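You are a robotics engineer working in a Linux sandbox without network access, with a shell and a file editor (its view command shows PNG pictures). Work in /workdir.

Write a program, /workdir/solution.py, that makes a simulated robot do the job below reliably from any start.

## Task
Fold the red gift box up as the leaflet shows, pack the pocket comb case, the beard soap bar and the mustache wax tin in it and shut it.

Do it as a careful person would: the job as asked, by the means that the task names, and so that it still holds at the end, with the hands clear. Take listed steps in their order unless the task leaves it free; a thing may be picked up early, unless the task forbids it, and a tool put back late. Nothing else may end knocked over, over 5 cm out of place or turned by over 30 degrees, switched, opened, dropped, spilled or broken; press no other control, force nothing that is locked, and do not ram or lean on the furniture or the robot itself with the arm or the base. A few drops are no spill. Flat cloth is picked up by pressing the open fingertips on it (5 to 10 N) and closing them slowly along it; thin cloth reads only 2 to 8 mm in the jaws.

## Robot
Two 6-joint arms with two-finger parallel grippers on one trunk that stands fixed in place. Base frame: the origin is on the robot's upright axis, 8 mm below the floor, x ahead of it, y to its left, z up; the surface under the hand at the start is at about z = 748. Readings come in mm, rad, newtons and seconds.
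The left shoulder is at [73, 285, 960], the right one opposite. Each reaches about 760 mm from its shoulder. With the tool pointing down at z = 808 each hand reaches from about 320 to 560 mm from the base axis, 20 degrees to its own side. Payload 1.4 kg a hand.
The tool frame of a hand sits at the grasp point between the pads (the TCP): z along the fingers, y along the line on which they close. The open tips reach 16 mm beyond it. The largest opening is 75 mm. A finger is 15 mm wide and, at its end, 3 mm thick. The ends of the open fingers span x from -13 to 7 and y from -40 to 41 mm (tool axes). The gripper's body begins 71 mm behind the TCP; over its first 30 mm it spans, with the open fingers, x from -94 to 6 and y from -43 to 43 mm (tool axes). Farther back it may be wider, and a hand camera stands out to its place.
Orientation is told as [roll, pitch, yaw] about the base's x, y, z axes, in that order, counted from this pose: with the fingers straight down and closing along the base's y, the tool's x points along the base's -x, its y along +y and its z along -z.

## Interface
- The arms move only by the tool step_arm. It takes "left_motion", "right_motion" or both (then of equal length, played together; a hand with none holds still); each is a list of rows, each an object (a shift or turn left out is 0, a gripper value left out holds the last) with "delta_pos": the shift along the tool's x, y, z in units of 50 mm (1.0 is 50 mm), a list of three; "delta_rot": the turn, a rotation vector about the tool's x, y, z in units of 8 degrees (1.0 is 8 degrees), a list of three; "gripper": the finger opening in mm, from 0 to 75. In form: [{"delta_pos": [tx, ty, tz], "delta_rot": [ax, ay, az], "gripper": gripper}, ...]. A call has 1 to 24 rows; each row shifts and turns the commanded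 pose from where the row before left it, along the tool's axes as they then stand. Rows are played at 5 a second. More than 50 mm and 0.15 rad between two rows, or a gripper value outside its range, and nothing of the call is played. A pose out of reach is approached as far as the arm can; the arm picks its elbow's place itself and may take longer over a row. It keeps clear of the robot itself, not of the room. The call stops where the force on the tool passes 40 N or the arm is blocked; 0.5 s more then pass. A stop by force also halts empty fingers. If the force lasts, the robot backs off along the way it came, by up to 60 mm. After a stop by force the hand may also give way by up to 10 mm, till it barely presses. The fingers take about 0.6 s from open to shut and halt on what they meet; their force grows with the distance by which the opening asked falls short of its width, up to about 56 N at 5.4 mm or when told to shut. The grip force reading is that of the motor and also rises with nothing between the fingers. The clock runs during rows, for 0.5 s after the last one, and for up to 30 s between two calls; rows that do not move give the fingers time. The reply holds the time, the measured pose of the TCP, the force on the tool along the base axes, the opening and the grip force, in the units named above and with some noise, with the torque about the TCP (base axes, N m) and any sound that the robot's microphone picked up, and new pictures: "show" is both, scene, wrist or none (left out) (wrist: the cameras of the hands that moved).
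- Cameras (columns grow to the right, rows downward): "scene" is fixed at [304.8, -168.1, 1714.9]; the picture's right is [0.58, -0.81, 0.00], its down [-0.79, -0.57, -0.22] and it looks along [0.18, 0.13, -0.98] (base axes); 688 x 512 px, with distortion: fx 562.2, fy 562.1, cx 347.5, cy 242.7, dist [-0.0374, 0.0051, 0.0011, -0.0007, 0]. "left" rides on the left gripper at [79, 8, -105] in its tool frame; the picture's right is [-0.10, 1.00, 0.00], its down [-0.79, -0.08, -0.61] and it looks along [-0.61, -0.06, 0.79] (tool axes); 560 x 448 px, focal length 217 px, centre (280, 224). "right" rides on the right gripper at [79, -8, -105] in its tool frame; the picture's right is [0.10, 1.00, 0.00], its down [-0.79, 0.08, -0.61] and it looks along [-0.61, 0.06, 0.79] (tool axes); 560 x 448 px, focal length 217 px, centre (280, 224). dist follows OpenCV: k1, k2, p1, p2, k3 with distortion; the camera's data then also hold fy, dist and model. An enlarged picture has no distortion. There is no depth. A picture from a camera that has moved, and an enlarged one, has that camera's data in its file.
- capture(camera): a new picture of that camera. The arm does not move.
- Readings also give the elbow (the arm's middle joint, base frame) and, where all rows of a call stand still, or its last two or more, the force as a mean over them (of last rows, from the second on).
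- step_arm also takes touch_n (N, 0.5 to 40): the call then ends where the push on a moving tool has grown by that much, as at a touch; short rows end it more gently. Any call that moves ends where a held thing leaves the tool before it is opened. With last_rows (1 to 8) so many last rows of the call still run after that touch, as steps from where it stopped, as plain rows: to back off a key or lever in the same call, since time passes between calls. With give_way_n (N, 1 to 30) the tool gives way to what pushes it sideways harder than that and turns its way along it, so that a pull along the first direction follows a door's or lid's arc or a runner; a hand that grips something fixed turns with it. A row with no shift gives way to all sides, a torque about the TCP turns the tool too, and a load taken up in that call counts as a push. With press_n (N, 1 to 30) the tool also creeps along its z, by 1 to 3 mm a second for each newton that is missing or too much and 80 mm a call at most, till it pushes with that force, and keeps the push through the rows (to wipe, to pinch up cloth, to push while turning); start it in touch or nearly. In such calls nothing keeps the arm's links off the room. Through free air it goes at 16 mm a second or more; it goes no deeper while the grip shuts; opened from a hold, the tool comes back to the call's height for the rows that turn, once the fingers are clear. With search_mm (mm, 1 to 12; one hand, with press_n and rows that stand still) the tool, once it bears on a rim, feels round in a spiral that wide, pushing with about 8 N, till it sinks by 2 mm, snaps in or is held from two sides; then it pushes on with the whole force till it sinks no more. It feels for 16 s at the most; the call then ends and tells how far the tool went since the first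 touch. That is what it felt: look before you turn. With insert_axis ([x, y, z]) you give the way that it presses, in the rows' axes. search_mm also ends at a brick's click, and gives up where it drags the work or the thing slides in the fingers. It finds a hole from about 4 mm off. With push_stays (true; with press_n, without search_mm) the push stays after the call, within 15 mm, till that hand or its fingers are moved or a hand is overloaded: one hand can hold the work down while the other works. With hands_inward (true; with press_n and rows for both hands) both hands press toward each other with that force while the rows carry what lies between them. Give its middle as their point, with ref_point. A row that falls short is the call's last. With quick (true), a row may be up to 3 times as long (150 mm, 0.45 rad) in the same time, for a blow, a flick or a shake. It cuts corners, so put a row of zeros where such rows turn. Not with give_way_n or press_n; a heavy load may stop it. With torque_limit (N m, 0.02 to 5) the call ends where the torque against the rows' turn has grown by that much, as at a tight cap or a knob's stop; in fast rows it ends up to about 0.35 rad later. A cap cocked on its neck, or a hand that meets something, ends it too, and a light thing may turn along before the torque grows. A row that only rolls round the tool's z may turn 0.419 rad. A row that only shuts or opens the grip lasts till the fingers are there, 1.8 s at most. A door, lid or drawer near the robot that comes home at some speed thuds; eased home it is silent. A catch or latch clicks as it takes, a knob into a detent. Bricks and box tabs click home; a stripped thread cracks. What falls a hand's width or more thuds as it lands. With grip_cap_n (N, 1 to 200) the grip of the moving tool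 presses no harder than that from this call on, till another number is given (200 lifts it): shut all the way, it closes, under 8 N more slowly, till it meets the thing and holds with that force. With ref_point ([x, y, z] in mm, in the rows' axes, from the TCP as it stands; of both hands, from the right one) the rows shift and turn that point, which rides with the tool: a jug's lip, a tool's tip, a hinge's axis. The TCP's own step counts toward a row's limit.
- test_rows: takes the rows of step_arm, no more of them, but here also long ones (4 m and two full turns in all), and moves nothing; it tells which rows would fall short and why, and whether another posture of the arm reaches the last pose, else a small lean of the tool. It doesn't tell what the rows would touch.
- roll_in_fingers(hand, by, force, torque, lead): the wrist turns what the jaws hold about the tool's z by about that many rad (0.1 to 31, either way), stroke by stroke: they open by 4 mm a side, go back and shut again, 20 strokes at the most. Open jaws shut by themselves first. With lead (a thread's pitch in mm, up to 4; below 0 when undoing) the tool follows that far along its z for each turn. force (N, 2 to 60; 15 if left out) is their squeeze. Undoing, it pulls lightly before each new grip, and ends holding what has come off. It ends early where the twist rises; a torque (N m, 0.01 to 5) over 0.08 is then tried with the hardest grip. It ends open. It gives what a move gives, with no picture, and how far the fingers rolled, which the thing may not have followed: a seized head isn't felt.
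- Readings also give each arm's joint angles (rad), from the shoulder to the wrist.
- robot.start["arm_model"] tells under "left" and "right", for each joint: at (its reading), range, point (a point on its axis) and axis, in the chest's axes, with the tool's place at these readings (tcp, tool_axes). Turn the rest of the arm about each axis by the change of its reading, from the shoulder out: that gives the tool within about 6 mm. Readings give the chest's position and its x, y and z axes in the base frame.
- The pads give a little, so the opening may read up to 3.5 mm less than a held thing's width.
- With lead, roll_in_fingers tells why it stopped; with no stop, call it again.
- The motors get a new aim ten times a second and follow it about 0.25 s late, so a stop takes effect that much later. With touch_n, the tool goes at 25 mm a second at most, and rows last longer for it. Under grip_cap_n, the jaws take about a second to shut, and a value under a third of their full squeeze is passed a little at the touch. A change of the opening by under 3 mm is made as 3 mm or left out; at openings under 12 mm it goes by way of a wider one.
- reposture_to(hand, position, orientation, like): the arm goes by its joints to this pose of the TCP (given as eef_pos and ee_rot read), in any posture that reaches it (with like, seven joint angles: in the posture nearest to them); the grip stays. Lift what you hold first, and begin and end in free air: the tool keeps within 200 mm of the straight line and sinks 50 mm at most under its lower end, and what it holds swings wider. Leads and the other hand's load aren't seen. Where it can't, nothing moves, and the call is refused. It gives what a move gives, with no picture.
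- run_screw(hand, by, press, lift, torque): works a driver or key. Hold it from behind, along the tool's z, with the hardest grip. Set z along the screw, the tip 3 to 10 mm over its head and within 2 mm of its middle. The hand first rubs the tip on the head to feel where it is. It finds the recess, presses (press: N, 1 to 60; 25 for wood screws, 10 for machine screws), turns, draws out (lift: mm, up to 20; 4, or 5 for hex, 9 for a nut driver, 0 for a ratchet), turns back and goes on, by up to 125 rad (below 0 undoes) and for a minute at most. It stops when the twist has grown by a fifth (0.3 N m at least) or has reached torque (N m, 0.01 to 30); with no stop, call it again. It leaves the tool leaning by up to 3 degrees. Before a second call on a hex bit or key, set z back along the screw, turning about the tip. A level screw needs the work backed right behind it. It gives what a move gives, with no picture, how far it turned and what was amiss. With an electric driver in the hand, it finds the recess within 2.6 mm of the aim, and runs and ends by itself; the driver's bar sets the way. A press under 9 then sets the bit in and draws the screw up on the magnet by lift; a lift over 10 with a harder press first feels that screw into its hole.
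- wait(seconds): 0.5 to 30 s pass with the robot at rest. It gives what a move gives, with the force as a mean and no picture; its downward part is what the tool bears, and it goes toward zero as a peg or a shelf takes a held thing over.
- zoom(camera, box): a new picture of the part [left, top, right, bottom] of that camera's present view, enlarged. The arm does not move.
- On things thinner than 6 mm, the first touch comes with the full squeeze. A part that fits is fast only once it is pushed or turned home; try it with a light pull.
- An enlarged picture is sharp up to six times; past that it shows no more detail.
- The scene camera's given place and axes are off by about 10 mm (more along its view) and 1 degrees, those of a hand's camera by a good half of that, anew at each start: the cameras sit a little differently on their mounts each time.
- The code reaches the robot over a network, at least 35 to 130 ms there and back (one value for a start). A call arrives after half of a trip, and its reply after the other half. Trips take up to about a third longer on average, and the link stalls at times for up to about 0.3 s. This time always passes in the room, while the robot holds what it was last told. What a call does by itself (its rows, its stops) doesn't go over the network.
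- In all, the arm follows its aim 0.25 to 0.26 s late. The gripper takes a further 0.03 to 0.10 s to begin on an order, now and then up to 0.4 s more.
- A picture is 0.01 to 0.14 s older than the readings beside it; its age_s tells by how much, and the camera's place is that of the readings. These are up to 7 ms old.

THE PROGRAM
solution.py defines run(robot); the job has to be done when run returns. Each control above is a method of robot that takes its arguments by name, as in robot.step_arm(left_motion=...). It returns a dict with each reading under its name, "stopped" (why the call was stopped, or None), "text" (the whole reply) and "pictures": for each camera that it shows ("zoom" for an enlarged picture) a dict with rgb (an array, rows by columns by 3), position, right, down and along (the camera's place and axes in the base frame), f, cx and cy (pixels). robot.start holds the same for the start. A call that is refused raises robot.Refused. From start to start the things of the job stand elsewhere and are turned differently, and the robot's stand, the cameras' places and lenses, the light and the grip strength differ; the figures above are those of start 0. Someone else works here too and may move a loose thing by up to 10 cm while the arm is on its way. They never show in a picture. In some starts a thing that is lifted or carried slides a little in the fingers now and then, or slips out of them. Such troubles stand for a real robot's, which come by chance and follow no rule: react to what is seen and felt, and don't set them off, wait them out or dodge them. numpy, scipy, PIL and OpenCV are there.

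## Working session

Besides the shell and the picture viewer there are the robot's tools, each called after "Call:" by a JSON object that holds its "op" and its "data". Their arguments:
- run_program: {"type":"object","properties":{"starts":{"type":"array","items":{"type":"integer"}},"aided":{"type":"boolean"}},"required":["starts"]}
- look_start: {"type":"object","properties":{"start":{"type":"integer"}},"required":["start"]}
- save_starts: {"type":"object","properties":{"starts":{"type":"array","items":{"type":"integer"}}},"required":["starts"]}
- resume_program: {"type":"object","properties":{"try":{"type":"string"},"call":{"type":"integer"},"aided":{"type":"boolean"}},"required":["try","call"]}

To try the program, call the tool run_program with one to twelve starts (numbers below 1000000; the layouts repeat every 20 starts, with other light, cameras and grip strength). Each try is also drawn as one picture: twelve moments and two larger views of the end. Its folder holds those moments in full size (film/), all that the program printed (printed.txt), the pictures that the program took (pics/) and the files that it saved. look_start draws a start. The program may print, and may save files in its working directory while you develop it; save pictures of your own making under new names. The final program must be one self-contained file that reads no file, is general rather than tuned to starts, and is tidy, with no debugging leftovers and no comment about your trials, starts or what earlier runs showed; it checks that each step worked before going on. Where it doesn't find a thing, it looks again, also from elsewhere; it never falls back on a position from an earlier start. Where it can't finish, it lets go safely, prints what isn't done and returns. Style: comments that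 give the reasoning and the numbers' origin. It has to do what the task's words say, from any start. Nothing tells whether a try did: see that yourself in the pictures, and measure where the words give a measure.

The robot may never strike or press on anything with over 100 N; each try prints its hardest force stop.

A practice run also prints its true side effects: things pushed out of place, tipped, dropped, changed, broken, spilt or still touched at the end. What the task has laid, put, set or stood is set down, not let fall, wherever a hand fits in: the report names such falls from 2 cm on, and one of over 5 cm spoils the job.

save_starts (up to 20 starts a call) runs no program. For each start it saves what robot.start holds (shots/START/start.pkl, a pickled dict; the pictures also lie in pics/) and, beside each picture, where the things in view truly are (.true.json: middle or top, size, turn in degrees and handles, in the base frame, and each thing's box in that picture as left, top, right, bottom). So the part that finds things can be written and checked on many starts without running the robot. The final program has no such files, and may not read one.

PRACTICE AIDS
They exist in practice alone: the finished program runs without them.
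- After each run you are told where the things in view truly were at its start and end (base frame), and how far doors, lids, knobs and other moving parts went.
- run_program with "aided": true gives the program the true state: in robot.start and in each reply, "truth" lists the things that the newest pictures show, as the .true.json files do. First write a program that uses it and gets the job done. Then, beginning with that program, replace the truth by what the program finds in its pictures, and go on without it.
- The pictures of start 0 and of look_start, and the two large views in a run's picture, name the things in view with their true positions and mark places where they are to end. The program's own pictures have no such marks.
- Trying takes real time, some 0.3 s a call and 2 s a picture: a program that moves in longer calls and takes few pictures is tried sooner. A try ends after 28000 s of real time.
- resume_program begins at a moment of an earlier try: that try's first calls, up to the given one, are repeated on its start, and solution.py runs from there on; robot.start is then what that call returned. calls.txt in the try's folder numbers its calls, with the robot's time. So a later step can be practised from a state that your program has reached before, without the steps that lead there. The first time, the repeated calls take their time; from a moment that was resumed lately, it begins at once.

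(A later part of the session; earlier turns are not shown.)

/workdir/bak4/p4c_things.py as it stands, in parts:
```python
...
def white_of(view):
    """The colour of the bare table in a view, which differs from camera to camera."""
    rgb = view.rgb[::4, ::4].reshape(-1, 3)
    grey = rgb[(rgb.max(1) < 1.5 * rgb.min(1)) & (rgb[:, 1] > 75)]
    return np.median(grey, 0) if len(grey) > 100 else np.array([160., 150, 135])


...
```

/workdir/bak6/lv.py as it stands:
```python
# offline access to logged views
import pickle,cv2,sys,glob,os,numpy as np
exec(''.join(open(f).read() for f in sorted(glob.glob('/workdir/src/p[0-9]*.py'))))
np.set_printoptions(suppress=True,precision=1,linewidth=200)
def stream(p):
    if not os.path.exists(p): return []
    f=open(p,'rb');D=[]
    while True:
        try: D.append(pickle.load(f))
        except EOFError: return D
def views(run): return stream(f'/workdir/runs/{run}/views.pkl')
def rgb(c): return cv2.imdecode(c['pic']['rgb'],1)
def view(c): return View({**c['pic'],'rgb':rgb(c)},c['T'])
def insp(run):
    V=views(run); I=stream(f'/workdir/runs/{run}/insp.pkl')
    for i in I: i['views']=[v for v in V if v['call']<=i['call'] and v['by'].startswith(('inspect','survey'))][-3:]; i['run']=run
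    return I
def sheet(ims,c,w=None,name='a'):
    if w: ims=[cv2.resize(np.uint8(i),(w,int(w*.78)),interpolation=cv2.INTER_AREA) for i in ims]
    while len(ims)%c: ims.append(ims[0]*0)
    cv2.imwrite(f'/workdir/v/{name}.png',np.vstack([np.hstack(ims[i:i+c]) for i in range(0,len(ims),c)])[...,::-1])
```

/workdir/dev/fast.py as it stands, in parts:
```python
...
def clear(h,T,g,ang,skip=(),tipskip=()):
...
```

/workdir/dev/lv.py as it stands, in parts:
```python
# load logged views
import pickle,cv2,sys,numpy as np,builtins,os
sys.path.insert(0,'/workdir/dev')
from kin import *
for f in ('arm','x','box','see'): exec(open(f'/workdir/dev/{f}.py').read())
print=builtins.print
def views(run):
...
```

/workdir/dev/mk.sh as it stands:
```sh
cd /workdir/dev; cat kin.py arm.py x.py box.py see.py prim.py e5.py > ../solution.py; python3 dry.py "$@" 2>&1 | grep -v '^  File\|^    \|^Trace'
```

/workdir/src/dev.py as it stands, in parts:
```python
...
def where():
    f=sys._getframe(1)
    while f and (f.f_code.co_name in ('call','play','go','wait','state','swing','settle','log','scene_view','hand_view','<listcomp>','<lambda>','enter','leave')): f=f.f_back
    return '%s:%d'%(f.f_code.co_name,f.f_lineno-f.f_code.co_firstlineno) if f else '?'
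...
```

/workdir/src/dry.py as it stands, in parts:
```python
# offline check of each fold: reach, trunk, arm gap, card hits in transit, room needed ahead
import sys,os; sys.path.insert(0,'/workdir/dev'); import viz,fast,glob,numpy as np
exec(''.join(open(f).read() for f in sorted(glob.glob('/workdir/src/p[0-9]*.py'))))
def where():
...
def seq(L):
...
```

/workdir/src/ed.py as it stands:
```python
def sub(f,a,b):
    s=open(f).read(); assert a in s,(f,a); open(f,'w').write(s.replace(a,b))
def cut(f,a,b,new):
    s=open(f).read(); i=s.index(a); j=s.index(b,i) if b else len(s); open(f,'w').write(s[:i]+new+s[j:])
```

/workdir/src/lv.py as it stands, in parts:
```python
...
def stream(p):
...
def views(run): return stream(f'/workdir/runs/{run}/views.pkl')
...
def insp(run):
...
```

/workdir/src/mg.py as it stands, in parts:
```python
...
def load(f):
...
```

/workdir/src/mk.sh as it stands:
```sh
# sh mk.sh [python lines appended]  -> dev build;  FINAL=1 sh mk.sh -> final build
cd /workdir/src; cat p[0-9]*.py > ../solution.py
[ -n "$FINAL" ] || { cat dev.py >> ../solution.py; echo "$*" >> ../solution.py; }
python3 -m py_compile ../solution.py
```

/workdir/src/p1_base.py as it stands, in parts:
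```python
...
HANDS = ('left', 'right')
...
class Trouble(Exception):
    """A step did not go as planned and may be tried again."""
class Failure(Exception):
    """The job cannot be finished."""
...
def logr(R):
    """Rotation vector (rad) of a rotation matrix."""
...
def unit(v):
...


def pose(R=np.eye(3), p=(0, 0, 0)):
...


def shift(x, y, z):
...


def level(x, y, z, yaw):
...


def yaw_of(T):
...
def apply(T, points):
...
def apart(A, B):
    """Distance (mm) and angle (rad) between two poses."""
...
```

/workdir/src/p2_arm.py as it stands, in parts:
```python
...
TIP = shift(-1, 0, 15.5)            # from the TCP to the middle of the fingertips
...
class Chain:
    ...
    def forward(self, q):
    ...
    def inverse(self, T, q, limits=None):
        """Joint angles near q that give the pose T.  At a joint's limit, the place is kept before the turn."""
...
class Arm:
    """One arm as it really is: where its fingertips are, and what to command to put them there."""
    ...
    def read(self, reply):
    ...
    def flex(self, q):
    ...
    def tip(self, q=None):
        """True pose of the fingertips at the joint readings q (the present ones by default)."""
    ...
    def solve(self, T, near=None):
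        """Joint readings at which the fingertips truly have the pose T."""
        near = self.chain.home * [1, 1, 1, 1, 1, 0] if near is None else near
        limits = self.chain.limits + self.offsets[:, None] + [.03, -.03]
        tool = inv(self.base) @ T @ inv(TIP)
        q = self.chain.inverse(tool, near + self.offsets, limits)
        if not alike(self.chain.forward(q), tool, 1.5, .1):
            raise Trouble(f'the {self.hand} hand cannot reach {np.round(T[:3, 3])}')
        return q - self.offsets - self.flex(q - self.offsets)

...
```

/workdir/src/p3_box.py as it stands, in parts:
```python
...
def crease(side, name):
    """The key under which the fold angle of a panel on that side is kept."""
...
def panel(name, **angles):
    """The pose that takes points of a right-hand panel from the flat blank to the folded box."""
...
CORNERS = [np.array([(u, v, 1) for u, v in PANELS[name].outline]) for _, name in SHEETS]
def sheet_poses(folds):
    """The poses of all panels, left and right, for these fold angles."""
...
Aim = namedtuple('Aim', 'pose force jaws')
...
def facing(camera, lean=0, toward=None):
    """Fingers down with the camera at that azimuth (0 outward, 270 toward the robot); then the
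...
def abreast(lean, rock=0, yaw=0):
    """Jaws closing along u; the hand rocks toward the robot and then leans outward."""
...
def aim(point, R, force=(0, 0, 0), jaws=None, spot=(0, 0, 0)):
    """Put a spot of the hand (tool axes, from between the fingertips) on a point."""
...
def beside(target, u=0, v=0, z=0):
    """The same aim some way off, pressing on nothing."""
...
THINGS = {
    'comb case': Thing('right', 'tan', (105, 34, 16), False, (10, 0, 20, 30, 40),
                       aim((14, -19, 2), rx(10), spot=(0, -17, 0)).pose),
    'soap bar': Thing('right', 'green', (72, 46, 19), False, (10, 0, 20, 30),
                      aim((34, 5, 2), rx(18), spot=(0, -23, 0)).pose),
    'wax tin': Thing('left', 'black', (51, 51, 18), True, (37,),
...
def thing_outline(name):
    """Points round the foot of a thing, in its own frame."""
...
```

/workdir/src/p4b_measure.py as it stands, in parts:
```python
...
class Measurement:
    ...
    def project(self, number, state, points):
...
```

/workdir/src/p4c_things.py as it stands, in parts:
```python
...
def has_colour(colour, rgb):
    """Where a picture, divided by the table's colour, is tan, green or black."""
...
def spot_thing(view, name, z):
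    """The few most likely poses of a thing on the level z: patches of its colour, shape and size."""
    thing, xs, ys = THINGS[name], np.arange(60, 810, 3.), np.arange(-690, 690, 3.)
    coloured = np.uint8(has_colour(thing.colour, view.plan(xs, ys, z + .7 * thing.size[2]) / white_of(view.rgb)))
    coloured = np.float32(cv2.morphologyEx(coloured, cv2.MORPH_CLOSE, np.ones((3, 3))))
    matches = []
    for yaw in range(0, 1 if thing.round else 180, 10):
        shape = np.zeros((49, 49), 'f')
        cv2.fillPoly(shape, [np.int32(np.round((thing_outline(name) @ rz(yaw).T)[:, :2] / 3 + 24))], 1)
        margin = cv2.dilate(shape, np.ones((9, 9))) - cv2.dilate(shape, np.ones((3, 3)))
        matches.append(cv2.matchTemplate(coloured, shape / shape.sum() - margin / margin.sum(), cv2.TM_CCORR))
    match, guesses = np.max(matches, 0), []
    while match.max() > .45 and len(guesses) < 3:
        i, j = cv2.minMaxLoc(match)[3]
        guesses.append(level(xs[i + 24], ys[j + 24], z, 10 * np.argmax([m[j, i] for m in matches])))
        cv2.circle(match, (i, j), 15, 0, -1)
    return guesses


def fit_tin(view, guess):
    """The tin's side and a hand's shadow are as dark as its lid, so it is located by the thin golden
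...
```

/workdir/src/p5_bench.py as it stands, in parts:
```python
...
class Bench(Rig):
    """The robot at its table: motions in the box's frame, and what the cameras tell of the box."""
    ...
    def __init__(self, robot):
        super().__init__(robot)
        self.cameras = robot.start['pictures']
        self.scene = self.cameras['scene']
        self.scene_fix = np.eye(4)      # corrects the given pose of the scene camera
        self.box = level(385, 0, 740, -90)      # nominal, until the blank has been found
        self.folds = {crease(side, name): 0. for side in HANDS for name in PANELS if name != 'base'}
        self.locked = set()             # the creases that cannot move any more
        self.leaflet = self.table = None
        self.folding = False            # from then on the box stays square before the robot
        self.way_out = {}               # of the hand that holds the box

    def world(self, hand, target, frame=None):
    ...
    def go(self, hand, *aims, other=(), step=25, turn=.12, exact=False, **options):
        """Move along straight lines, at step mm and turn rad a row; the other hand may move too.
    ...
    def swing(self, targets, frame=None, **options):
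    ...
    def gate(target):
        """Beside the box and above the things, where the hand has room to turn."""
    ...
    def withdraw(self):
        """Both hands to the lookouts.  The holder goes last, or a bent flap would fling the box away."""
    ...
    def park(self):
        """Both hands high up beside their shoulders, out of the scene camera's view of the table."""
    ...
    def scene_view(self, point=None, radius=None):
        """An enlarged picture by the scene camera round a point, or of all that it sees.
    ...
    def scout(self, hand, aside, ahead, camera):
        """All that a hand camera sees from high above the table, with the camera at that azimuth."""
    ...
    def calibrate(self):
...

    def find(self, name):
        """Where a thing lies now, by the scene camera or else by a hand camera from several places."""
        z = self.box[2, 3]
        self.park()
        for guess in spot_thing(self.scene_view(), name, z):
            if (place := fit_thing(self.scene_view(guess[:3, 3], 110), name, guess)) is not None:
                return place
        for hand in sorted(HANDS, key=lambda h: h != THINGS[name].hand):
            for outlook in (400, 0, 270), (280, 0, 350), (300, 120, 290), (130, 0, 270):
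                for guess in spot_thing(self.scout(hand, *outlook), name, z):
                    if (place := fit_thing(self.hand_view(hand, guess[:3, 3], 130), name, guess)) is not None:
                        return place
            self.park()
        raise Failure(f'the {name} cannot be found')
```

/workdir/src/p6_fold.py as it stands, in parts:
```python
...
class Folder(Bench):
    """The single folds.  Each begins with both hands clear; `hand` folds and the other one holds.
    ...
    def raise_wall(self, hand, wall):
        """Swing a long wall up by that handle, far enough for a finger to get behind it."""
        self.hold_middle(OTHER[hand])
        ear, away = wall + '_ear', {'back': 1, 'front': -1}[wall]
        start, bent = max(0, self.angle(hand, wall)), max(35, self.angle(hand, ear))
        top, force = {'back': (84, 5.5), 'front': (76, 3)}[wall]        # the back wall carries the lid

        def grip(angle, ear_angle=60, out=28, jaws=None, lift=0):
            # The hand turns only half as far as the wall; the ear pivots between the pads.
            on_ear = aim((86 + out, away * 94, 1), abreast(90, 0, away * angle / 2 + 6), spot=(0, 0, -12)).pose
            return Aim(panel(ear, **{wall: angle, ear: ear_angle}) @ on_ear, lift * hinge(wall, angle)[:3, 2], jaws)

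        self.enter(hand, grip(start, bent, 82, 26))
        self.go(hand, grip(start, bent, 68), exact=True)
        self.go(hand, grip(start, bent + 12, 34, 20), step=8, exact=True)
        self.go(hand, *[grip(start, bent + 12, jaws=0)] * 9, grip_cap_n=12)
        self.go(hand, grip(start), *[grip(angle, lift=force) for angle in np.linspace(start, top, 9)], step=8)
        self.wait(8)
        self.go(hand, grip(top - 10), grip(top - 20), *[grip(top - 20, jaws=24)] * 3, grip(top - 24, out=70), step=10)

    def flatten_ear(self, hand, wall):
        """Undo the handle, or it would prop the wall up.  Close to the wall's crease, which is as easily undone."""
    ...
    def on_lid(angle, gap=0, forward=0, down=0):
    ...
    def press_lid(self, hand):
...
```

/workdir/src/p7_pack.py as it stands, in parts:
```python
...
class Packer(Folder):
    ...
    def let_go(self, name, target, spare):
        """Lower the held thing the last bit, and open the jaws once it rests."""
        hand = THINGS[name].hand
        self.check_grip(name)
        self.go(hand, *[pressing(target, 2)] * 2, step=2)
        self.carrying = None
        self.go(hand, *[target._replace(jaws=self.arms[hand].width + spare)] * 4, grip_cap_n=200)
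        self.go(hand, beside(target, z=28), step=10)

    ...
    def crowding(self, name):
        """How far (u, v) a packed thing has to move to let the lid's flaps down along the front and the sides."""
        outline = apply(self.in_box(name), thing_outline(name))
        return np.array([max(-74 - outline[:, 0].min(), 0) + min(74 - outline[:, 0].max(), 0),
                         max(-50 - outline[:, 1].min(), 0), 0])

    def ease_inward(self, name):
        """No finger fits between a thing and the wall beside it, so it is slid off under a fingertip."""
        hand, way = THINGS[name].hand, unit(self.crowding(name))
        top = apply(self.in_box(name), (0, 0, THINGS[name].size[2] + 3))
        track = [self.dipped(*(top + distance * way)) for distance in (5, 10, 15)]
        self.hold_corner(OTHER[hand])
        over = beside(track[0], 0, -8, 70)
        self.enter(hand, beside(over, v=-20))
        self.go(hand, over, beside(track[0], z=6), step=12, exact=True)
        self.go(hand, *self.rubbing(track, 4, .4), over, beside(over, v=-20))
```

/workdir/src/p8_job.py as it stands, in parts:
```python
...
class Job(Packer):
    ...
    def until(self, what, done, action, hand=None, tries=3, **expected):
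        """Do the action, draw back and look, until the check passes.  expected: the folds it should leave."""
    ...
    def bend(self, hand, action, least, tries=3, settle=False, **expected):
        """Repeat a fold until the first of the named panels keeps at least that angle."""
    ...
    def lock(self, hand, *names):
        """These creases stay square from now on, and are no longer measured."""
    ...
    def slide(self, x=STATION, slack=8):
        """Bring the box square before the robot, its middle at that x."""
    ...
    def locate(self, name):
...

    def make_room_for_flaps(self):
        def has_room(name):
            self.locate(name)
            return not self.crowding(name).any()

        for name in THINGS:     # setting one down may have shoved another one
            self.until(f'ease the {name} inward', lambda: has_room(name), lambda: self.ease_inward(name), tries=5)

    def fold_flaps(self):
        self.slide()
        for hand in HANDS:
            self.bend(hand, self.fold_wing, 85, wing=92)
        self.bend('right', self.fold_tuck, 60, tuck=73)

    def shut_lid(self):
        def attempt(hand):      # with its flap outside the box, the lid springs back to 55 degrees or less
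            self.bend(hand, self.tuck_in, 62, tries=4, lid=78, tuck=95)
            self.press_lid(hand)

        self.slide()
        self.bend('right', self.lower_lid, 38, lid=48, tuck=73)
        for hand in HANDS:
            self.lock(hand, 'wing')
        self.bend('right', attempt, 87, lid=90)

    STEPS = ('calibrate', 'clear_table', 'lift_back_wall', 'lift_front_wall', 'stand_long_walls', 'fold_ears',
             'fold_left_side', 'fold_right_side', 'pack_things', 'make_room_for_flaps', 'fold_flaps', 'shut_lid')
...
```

View /workdir/v/a.png

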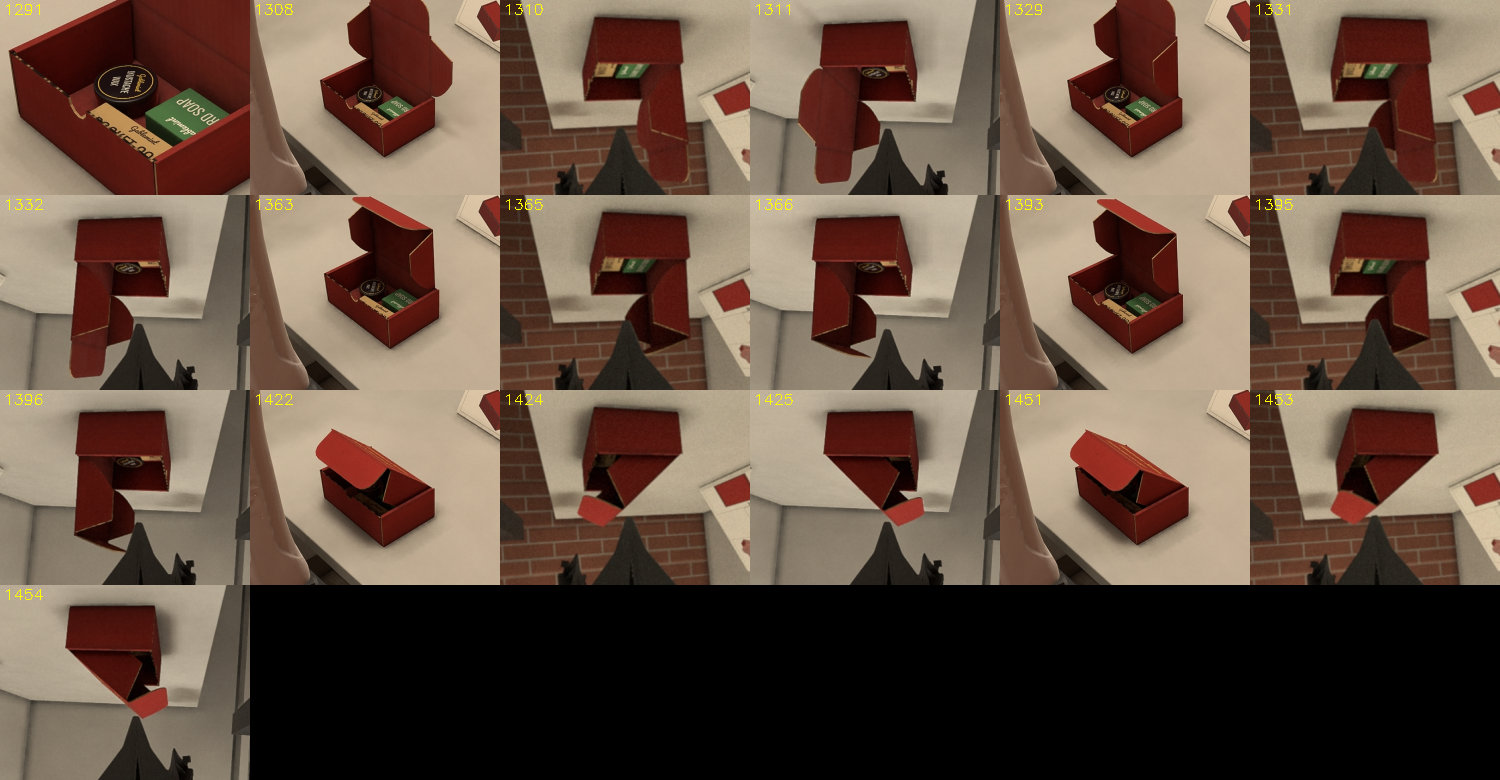

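```bash
cd /workdir/src; python3 pics.py 127_start106 884 1300 6 s
```

```text
(no output)
```

View /workdir/v/a.png

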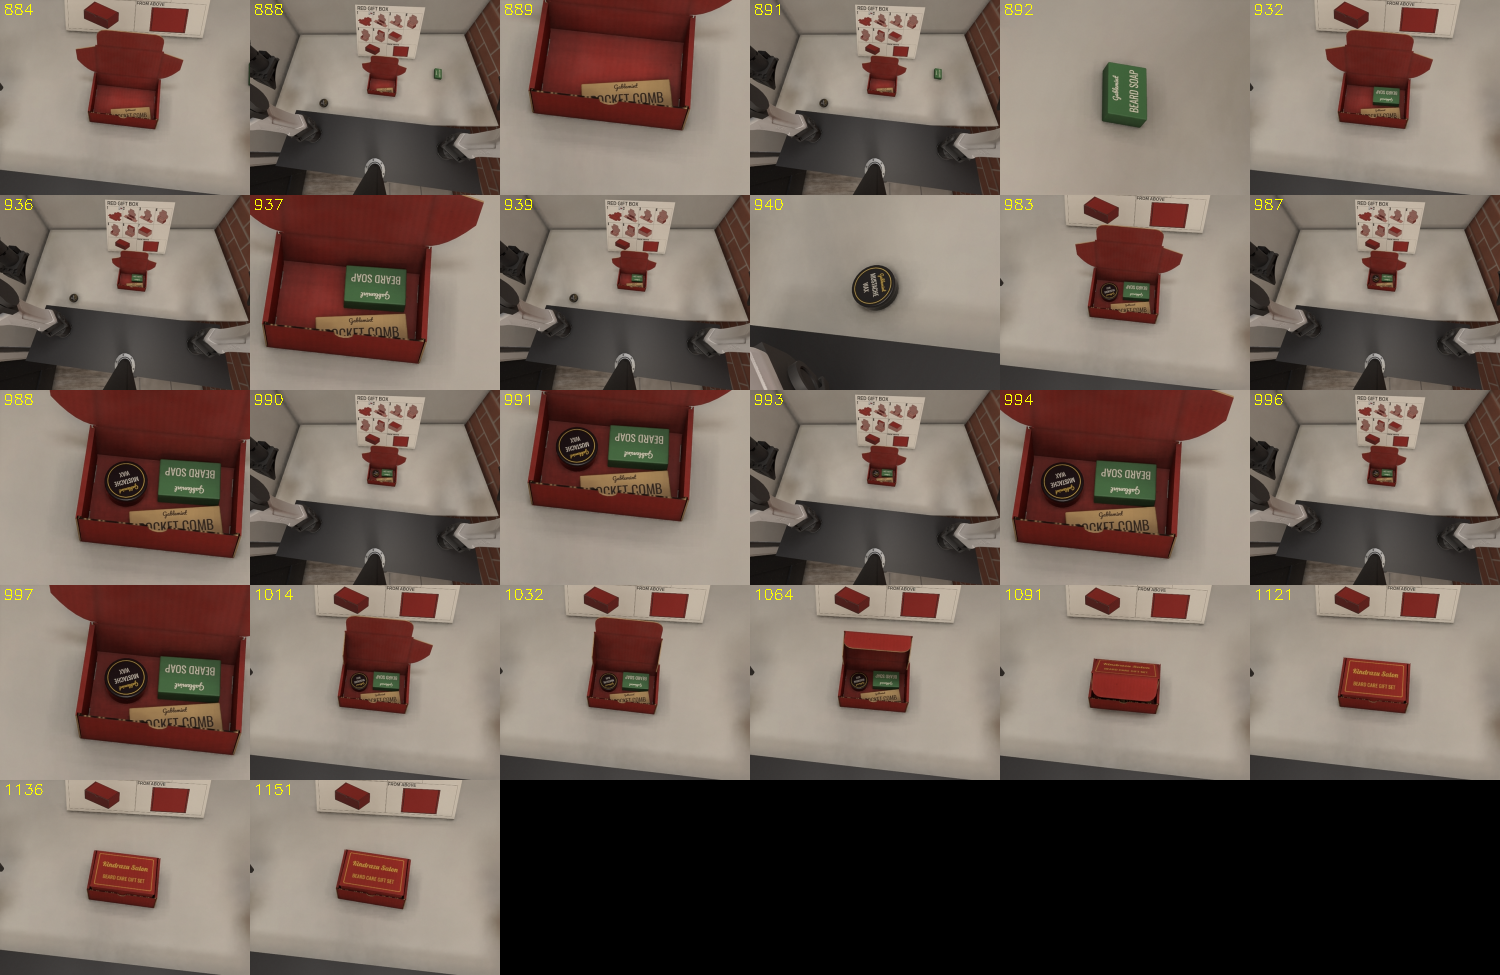

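```bash
cd /workdir/src; grep -h 'press_lid:3' ../runs/12[24]*/trace.txt | cut -d'[' -f2 | cut -d']' -f1 | awk '{printf "%s ",$3}'; echo; cat > e.py <<'E'
from lv import *
print(Folder.on_lid(90).pose[:3,3])
O={}
for f in glob.glob('/workdir/runs/1[0-2]*/calibrate.pkl'):
    d=pickle.load(open(f,'rb'))
    for h,a in d['arms'].items(): O[f.split('start')[1].split('/')[0],h]=np.r_[np.degrees(a['offsets']),apply(a['base'],a['chain']['points'][0])-a['chain']['points'][0],np.degrees(logr(a['base'][:3,:3]))[:2],d['box'][2,3]]
X=np.array(list(O.values())); print(len(X)); print(X.std(0)); print(X.min(0)); print(X.max(0)); print(np.degrees(a['chain']['limits']).T)
E
python3 e.py; sed -n 30,80p dry.py
```

```text
58.3 58.2 58. 58.9 58.6 57.3 58. 58. 57.5 57.6 57.6 58.4 58.4 58.2 58. 58. 58. 58.2 57.8 58.8 
[ -5.  -31.7  64. ]
72
[0.7 0.4 0.3 2.2 1.2 2.6 9.4 2.2 1.6 0.1 0.3 6.1]
[ -1.7  -0.5  -0.8  -4.7  -2.8  -6.3 -23.6  -4.4  -3.3  -0.4  -1.6 730.4]
[  1.7   1.1   0.9   4.6   2.6   4.8  23.6   4.4   3.3   0.3  -0.3 750.3]
[[-148.  -88.    2.  -88.    2. -118.]
 [ 173.  118.  175.   88.  178.  118.]]
                    if transit and a.goal.force[2]>-1 and n>1 and (k>2 or 'leave' not in w): rec('card',*fast.full(h,inv(s.box)@a.tip(),int(a.goal.jaws),ang,B=s.box,P=pp[h])[2],h[0],k,n)
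    def settle(s,h): pass
    def wait(s,t): pass
    def hand_view(s,*a): return s
    def held_view(s,*a): pass
def fit_thing(s,n,p): s.grab=THINGS[n].size[1]; return p
def seq(L):
    O=OTHER[L]; S=[('pop_ear back',L,dict(back_ear=33)),('raise_wall back',L,dict(back=42)),('flatten_ear back',L,dict(back_ear=0)),('pop_ear front',L,dict(front_ear=33)),('raise_wall front',L,dict(front=45)),('flatten_ear front',L,dict(front_ear=0)),('stand_back',L,dict(back=93,back_ear=-10)),('stand_front',L,dict(front=93,front_ear=-20))]
    for h in L,O: S+=[('fold_back_ear',h,dict(back_ear=93)),('fold_front_ear',h,dict(front_ear=93))]
    for h in HANDS: S+=[('pop_side',h,dict(top=8,inner=24,back=89,front=89)),('raise_side',h,dict(outer=46,inner=33)),('crease_ridge',h,dict(top=50,inner=30)),('roll_side',h,dict(outer=90,top=90,inner=90))]
    return S+[('pack',n,{}) for n in THINGS]+[('fold_wing',h,dict(wing=92)) for h in HANDS]+[('fold_tuck',L,dict(tuck=77)),('lower_lid',L,dict(lid=50)),('tuck_in',L,dict(lid=74,tuck=101)),('press_lid',L,dict(lid=90,tuck=90))]
def one(i,x,y=0,L='right',yaw=-90):
    s=D(R); s.box=level(x,y,740,yaw); S=seq(L); s.m={}; s.grab=0; s.places={n:level(400,-400 if THINGS[n].hand=='right' else 400,740,-60) for n in THINGS}
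    for n,h,d in S[:i]: s.folds.update({crease(h,k):v for k,v in d.items()})
    s.swing(dict.fromkeys(HANDS,s.LOOKOUT),level(385,y,740,-90)); s.m={}; n,h,d=S[i]
    try: getattr(s,n.split()[0])(h,*n.split()[1:]); s.folds.update({crease(h,k):v for k,v in d.items()}); s.withdraw(); e=''
    except Trouble as t: e=str(t)+str([f'{f.name}:{f.line[:50]}' for f in __import__('traceback').extract_tb(t.__traceback__)[1:3]])
    lim=dict(joint=5,gap=22,body=10,low=12,card=6)
    return f'{i} {n} {h[0]} x{x} ahead{-s.m.get("ahead",[0])[0]}{s.m.get("ahead",[0])[-1]} wide{-s.m.get("wide",[0])[0]} body{s.m.get("body",[0])[0]} '+' '.join(f'{k}{v}' for k,v in s.m.items() if v[0]<lim.get(k,-999)).replace('np.int64','')+' '+e
if __name__=='__main__':
    import multiprocessing as mp
    J=eval(sys.argv[1]) if len(sys.argv)>1 else [(i,330 if i<2 else 385) for i in range(len(seq('right')))]
    with mp.Pool(2) as p: print(*p.starmap(one,J,1),sep='\n')
```

```bash
cd /workdir/src; cat > mc.py <<'E'
# Monte Carlo over calibration errors: which poses become unreachable, or lose their orientation
import sys,os; sys.path.insert(0,'/workdir/dev'); import viz,glob,numpy as np,traceback,collections
exec(''.join(open(f).read() for f in sorted(glob.glob('/workdir/src/p[0-9]*.py'))))
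src=open('dry.py').read(); exec(src[src.index('def seq'):src.index('def one')])
class R: start=viz.ST
class D(Job):
    def play(s,paths,**o):
        for h,p in paths.items():
            a=s.arms[h]
            if p: a.goal=p[-1]; a.q=a.goal.q; a.width=a.goal.jaws if not s.grab else s.grab
    def settle(s,h): pass
    def wait(s,t): pass
    def hand_view(s,*a): return s
    def scouts(s,h):
        s.park()
        for o in (350,0,350),(400, 0, 270), (280, 0, 350), (300, 120, 290), (130, 0, 270): s.scout(h,*o)
def fit_thing(s,n,p): s.grab=THINGS[n].size[1]; return p
LOG={}
def solve(self,T,near=None):
    near = self.chain.home * [1, 1, 1, 1, 1, 0] if near is None else near
    limits = self.chain.limits + self.offsets[:, None] + [.03, -.03]
    tool = inv(self.base) @ T @ inv(TIP); q = self.chain.inverse(tool, near + self.offsets, limits); d,a=apart(self.chain.forward(q),tool)
    if d>1.5 or a>.04:
        f=sys._getframe(1); w=[]
        while f.f_code.co_name!='one': w.append('%s:%d'%(f.f_code.co_name,f.f_lineno-f.f_code.co_firstlineno)); f=f.f_back
        if any('comfort' in x for x in w): raise Trouble('x')
        k='>'.join(x for x in w[::-1][:3] if x[:3] not in('go:','lin','swi','arc'))+' j%d'%(np.abs(q[:,None]-limits).min(1).argmin()+1); LOG[k]=np.maximum(LOG.get(k,0),(d,np.degrees(a)))
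    return q - self.offsets - self.flex(q - self.offsets)
Arm.solve=solve
def one(seed):
    g=np.random.default_rng(seed); s=D(R); LOG.clear(); s.folding=True; z=g.uniform(729,752)
    for a in s.arms.values(): a.offsets=np.radians(g.normal(size=6)*[.7,.4,.3,2.2,1.3,2.6]*1.3); a.base=shift(*g.normal(size=3)*[9,2,2])
    for n,h,d in [('scouts',h,{}) for h in HANDS]+seq('right'):
        x={'pop_ear back':325,'raise_wall back':325,'flatten_ear back':325}.get(n,403 if n.endswith(' front') else 385 if n[:5]=='stand' or n.endswith('_ear') else 391)
        s.box=level(x+g.uniform(-12,12),g.uniform(-12,12),z,-90+g.uniform(-4,4)); s.grab=0
        s.places={n:level(g.uniform(300,520),g.uniform(330,450)*(-1 if THINGS[n].hand=='right' else 1),z,g.uniform(0,180)) for n in THINGS}
        s.swing(dict.fromkeys(HANDS,s.LOOKOUT),level(385,0,z,-90))
        try: getattr(s,n.split()[0])(h,*n.split()[1:]); s.withdraw()
        except Trouble as t: LOG[n+' '+str(t)]=np.zeros(2); s.way_out={}
        s.folds.update({crease(h,k):v for k,v in d.items()})
    return dict(LOG)
if __name__=='__main__':
    import multiprocessing as mp
    N=int(sys.argv[1]); A=collections.defaultdict(list)
    with mp.Pool(2) as p:
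        for L in p.map(one,range(N)):
            for k,v in L.items(): A[k].append(v)
    for k,v in sorted(A.items()): v=np.array(v); print(k,'n',len(v),'fail',((v[:,0]>1.5)|(v[:,1]>5.7)).sum(),np.round(v.max(0),1))
E
time OMP_NUM_THREADS=1 python3 mc.py 80
```

```text
fold_tuck:17 j4 n 7 fail 1 [8.9 8.3]
lower_lid:4>enter:1 j4 n 13 fail 1 [0.4 6.8]
raise_wall:16 j4 n 2 fail 0 [0.2 3.1]
scouts:2>scout:2 j4 n 35 fail 4 [0.4 6.6]
stand_back:19 j4 n 29 fail 2 [39.6 18.8]
withdraw:6>leave:3 j4 n 14 fail 1 [0.4 5.7]
real	2m7.157s
user	4m11.673s
sys	0m0.060s
```

```bash
cd /workdir/src; cat > e.py <<'E'
exec(open('mc.py').read().split('def one')[0])
np.set_printoptions(suppress=True,precision=0,linewidth=200)
def one():
    s=D(R); a=s.arms['right']
    def show(n,t,x=385,frame=None):
        s.box=level(x,0,740,-90); print(n,np.degrees(a.solve(s.world('right',t,frame).pose)))
    for o in (350,0,350),(350,0,330),(350,30,340),(400, 0, 270), (280, 0, 350), (300, 120, 290), (130, 0, 270),(130,30,270): show(o,aim((*o[:2],245),facing(o[2])),frame=level(290,0,740,-90))
    for p,f in ((50,110,1010),(345,)),((50,110,1010),(345,10)),((50,110,1010),(345,10,180)),((50,110,990),(345,)): show(('in',p,f),aim(p,facing(*f)),frame=level(0,0,0,-90))
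    show('park',aim((470,0,0),facing(270)),frame=level(215,0,985,-90)); show('look',s.LOOKOUT)
    for x in 365,398:
        show('sb0',aim((156,66,37),abreast(69,-13)),x)
        for p,r in ((230,45,110),(60,10)),((230,45,110),(50,10)),((230,45,110),(60,20)),((193,55,74),(65,-2)),((193,55,74),(60,-2)),((193,55,74),(65,4)): show((p,r),aim(p,abreast(*r)),x)
    def wrench(angle, up=10, jaws=4, lid=0):
        R = abreast(90, 0, np.interp(angle, (20, 80), (65, 90)))
        return Aim(panel('tuck', back=90, lid=lid, tuck=angle - lid) @ pose(R, (0, 223.7 + up, 1)), np.zeros(3), jaws)
    for x in 380,402:
        show('w0',beside(wrench(0, 75, 40), 140, -30),x); show('w0b',beside(wrench(0, 75, 40), 140, -10),x); show('w1',wrench(0,68),x); show('w2',wrench(0,10),x)
        show('lid gate',s.gate(beside(s.on_lid(0,8),z=50)),x)
    for lean in 0,20,30,40:
        t=Aim(THINGS['comb case'].berth@pose(facing(0,lean),(0,0,6)),np.zeros(3),None); show(('comb',lean),beside(t,0,-30,78),391)
one()
E
python3 e.py; sed -n '/def fold_tuck/,+18p' p6_fold.py | tail -3
```

```text
            self.swing({hand: beside(wrench(0, 75, 40), 140, -30)})
            self.go(hand, wrench(0, 68, 40), wrench(0, 10, 40), exact=True)
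            self.go(hand, *[wrench(0)] * 3, *[wrench(a, lid=-a / 9) for a in (15, 30, 45, 60, 75, 86)])Traceback (most recent call last):
  File "/workdir/src/e.py", line 1, in <module>
    exec(open('mc.py').read().split('def one')[0])
    ~~~~^^^^^^^^^^^^^^^^^^^^^^^^^^^^^^^^^^^^^^^^^^
  File "<string>", line 4
    src=open('dry.py').read(); exec(src[src.index('def seq'):src.index('
                                                                       ^
SyntaxError: unterminated string literal (detected at line 4)
```

```bash
cd /workdir/src; sed -i "1s/.*/exec(open('mc.py').read().split('def one(seed')[0])/" e.py; python3 e.py
```

```text
(350, 0, 350) [ -2.  -8. 106.  80.  90. -82.]
(350, 0, 330) [ -3.  -5. 103.  80.  90. -63.]
(350, 30, 340) [ -2.   0.  99.  80.  90. -72.]
(400, 0, 270) [-20.   4.  95.  80.  90. -20.]
(280, 0, 350) [ 15.  -6. 105.  80.  90. -65.]
(300, 120, 290) [  2.  27.  65.  86.  90. -18.]
(130, 0, 270) [32. 11. 87. 81. 90. 32.]
(130, 30, 270) [29. 17. 80. 82. 90. 29.]
('in', (50, 110, 1010), (345,)) [78.  6. 87. 86. 90.  3.]
('in', (50, 110, 1010), (345, 10)) [79. -4. 96. 76. 91.  3.]
('in', (50, 110, 1010), (345, 10, 180)) [79.  7. 86. 86. 92.  4.]
('in', (50, 110, 990), (345,)) [78.  6. 92. 81. 90.  3.]
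park [-41.  -3. 102.  80.  90. -41.]
look [-18.  -4. 126.  60.  40. -94.]
sb0 [ -2.  76.  56.  83.  25. -33.]
((230, 45, 110), (60, 10)) [-14.  36. 104.  43.  29. -11.]
((230, 45, 110), (50, 10)) [-11.  31. 106.  40.  39.  -6.]
((230, 45, 110), (60, 20)) [-15.  28. 120.  18.  29.   4.]
((193, 55, 74), (65, -2)) [ -8.  55.  85.  60.  26. -22.]
((193, 55, 74), (60, -2)) [ -7.  51.  87.  56.  31. -17.]
((193, 55, 74), (65, 4)) [ -9.  48.  96.  44.  25. -12.]
sb0 [ -2.  82.  40.  87.  25. -29.]
((230, 45, 110), (60, 10)) [-13.  42.  94.  46.  29.  -9.]
((230, 45, 110), (50, 10)) [-10.  36.  96.  43.  39.  -4.]
((230, 45, 110), (60, 20)) [-14.  33. 112.  18.  29.   7.]
((193, 55, 74), (65, -2)) [ -7.  61.  72.  66.  26. -21.]
((193, 55, 74), (60, -2)) [ -6.  57.  75.  62.  31. -16.]
((193, 55, 74), (65, 4)) [ -8.  54.  85.  48.  25. -10.]
w0 [ 19.  18.  77.  74.  66. -69.]
w0b [ 18.  23.  71.  76.  66. -70.]
w1 [ 35.  42.  43.  79.  70. -52.]
w2 [ 35.  39.  62.  63.  70. -52.]
lid gate [ -3.  30.  74.  84.  45. -95.]
w0 [ 18.  24.  70.  76.  66. -70.]
w0b [ 17.  29.  62.  79.  66. -71.]
w1 [ 33.  51.  26.  86.  69. -54.]
w2 [ 33.  45.  52.  68.  69. -54.]
lid gate [ -3.  36.  66.  86.  45. -94.]
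('comb', 0) [ 51.  37.  87.  49.  98. -39.]
('comb', 20) [ 45.  23. 108.  26.  83. -46.]
('comb', 30) [ 41.  19. 117.  15.  74. -48.]
('comb', 40) [ 37.  17. 124.   4.  64. -49.]
```

```bash
cd /workdir/src; cat > e.py <<'E'
from ed import *
f='p4c_things.py'
cut(f,'def fit_thing',None,'''def fit_thing(view, name, guess, screens=()):
    """The pose near a guess in which the thing's top has its colour and its silhouette covers most of that
    colour, or None if it is not there.  Its sides may be too dark to tell, and screens may hide some of it."""
    thing, foot = THINGS[name], thing_outline(name)
    if thing.round:
        return fit_tin(view, guess)
    top = foot + (0, 0, thing.size[2])
    whole, rgb = np.vstack([foot, top]), view.rgb / white_of(view.rgb)
    brush = np.ones((int(7 * view.focal / apart(view.T, guess)[0]) | 1,) * 2)       # 7 mm, to paint out the print
    coloured = cv2.morphologyEx(np.uint8(has_colour(thing.colour, rgb)), cv2.MORPH_CLOSE, brush) > 0

    def cover(points):
        hull = cv2.convexHull(np.int32(np.clip(view.project(points), -2000, 2000) * 8))
        return cv2.fillConvexPoly(np.zeros(coloured.shape, np.uint8), hull, 1, shift=3) > 0

    def score(T):
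        return coloured[cover(apply(T, whole))].sum() - 2 * (shown & ~coloured)[cover(apply(T, top))].sum()

    shown = ~np.any([cover(screen) for screen in screens], 0)
    coloured &= shown
    place = guess
    for step in 4, 2, 1, .4:
        moves = [level(*(sign * step * axis)) for axis in np.eye(4)[[0, 1, 3]] for sign in (1, -1)]
        while score(trial := max((place @ move for move in moves), key=score)) > score(place):
            place = trial
    face, inside = cover(apply(place, top)), cover(apply(place, whole))
    around = (cv2.dilate(np.uint8(inside), brush, iterations=3) > 0) & ~inside
    fits = (coloured[face].sum() > max(face.sum() / 3, .75 * (face & shown).sum())
            and coloured[around].sum() < .45 * around.sum())
    return place if fits else None

''')
sub(f,'while match.max() > .45 and','while match.max() > .3 and')
f='p5_bench.py'
cut(f,'    def find(self, name)',None,'''    def screens(self, view, point):
        """The corners of those panels of the box that may stand between a camera and a point."""
        return [apply(T, corners) for T, corners in zip(self.box @ sheet_poses(self.folds), CORNERS)
                if apply(inv(T), [view.T[:3, 3], point])[:, 2].prod() < 0]

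    def find(self, name):
        """Where a thing lies now, by the scene camera or else by a hand camera from several places."""
        def search(overview, close_up):
            for guess in spot_thing(overview, name, self.box[2, 3]):
                view = close_up(guess[:3, 3])
                if (place := fit_thing(view, name, guess, self.screens(view, apply(guess, (0, 0, 16))))) is not None:
                    return place

        self.park()
        if (place := search(self.scene_view(), lambda point: self.scene_view(point, 110))) is not None:
            return place
        for hand in sorted(HANDS, key=lambda h: h != THINGS[name].hand):
            for outlook in (400, 0, 270), (280, 0, 350), (300, 120, 290), (130, 0, 270):
                place = search(self.scout(hand, *outlook), lambda point: self.hand_view(hand, point, 130))
                if place is not None:
                    return place
            self.park()
        raise Failure(f'the {name} cannot be found')

''')
sub('p2_arm.py','''        """Joint readings at which the fingertips truly have the pose T."""''','''        """Joint readings at which the fingertips truly have the pose T.  High above the table the wrist
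        may meet its limit; the hand is then allowed to lean by 13 degrees."""''')
sub('p2_arm.py','tool, 1.5, .1)','tool, 1.5, .23)')
sub('p6_fold.py','''        self.wait(8)
        self.go(hand, self.on_lid(90), self.on_lid(90, 60), step=8)''','''        self.wait(8)
        # A shut lid's top is 58 mm up.  The fingertip tells that more finely than the cameras do.
        self.lid_home = self.arms[hand].tip()[2, 3] - self.box[2, 3] < 62
        self.go(hand, self.on_lid(90), self.on_lid(90, 60), step=8)''')
sub('p5_bench.py','''        self.way_out = {} ''','''        self.lid_home = False           # whether the lid was felt to go all the way down
        self.way_out = {} ''')
f='p8_job.py'
cut(f,'    def make_room_for_flaps','    def fold_flaps','''    def make_room_for_flaps(self):
        """The comb case may have turned as it was shoved, so it is always drawn back once, square to the soap."""
        unsquared = {'comb case'}

        def has_room(name):
            self.locate(name)
            return name not in unsquared and not self.crowding(name).any()

        def ease(name):
            self.ease_inward(name, unit(self.crowding(name) + (0, 10 * (name in unsquared), 0)))
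            unsquared.discard(name)

        for name in THINGS:
            self.until(f'ease the {name} inward', lambda: has_room(name), lambda: ease(name), tries=5)

''')
cut(f,'    def shut_lid','    STEPS =','''    def shut_lid(self):
        def attempt():      # with its flap outside the box, the lid springs back to 55 degrees or less
            self.bend('right', self.tuck_in, 62, tries=4, lid=78, tuck=95)
            self.press_lid('right')

        self.slide()
        self.bend('right', self.lower_lid, 38, lid=48, tuck=73)
        for hand in HANDS:
            self.lock(hand, 'wing')
        self.until('press the lid home', lambda: self.lid_home and self.folds['lid'] > 85, attempt, lid=90)

''')
sub('p7_pack.py','def ease_inward(self, name):','def ease_inward(self, name, way):')
sub('p7_pack.py','hand, way = THINGS[name].hand, unit(self.crowding(name))','hand = THINGS[name].hand')
E
python3 e.py; cat > e2.py <<'E'
from lv import *
R=[]
class S: pass
for r in sorted(glob.glob('/workdir/runs/1[12]*')):
  run=r.split('/')[-1]; I=stream(r+'/insp.pkl')
  for c in views(run):
    if not c['by'].startswith(('find:5','find:10')): continue
    i=[i for i in I if i['call']<=c['call']]
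    if not i: continue
    for n,N in {'comb case':'pocket comb case','soap bar':'beard soap bar'}.items():
        t=c['truth'].get(N)
        if t is None: continue
        v=view(c); T=c['G']@level(*t['centre'][:2],t['foot_top_z'][0]-2,t['yaw'])
        if norm(v.project(T[:3,3])-v.rgb.shape[1::-1]*np.array(.5))<70 and norm((T-c['box'])[:2,3])<80:
            s=S(); s.box=c['box']; s.folds=i[-1]['folds']; g=shift(8,0,0)@T@level(0,0,0,5); o=[]
            for sc in (),Bench.screens(s,v,apply(g,(0,0,16))):
                p=fit_thing(v,n,g,sc); o+=[99,99] if p is None else [(p-T)[0,3],yaw_of(inv(T)@p)]
            R.append((o,run[-2:],c['cam'],n[0]))
X=np.abs([r[0] for r in R]); print(len(R),np.percentile(X,[50,90,97,100],axis=0))
for r in sorted(R,key=lambda r:-np.abs(r[0]).max())[:14]: print(np.array(r[0]),*r[1:])
E
OMP_NUM_THREADS=1 python3 e2.py
```

```text
138 [[ 0.6  0.4  0.6  0.4]
 [ 2.   1.   1.6  1. ]
 [99.  99.   2.   1. ]
 [99.  99.   2.3  1.6]]
[99.  99.  -0.4  0.6] 21 scene c
[99.  99.  -0.5  1.2] 21 right c
[99.  99.  -0.7  1. ] 21 right c
[99.  99.  -0.1  0. ] 21 right c
[99.  99.   0.6  0. ] 30 scene c
[99.  99.   0.6 -0.2] 30 right c
[-3.5  7.   0.6  0.2] 30 right c
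[ 3.9 -3.   1.   0.4] 20 scene c
[-2.3  0.2 -2.3  0.2] 41 left s
[ 2.   2.   0.4 -0. ] 51 scene c
[ 2.   1.  -0.4  0.6] 41 scene c
[-2.  1. -2.  1.] 58 scene s
[-2.  1. -2.  1.] 58 scene s
[-2.  -0.4 -2.  -0.4] 41 scene s
```

```bash
cd /workdir/src; cat > e.py <<'E'
from ed import *
f='p8_job.py'
cut(f,'    def make_room_for_flaps','    def fold_flaps','''    def make_room_for_flaps(self):
        def has_room(name):
            self.locate(name)
            return not self.crowding(name).any()

        for name in THINGS:     # setting one down may have shoved another one
            self.until(f'ease the {name} inward', lambda: has_room(name), lambda: self.ease_inward(name), tries=5)

''')
f='p7_pack.py'
sub(f,'def ease_inward(self, name, way):','def ease_inward(self, name):')
sub(f,'''        hand = THINGS[name].hand
        top = apply(self.in_box''','''        hand, way = THINGS[name].hand, unit(self.crowding(name))
        top = apply(self.in_box''')
sub(f,'max(-50 - outline','max(-43 - outline')
sub(f,'''to let the lid's flaps down along the front and the sides."""''','''to let the lid's flaps down along the front and the sides.
        They need |u| < 76 and v > -52; the rest is margin, for the things shift while the flaps are folded."""''')
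sub('dev.py',"'scene_view','hand_view','<listcomp>'","'scene_view','hand_view','search','<listcomp>'")
E
python3 e.py; sh mk.sh
```

```text
(no output)
```

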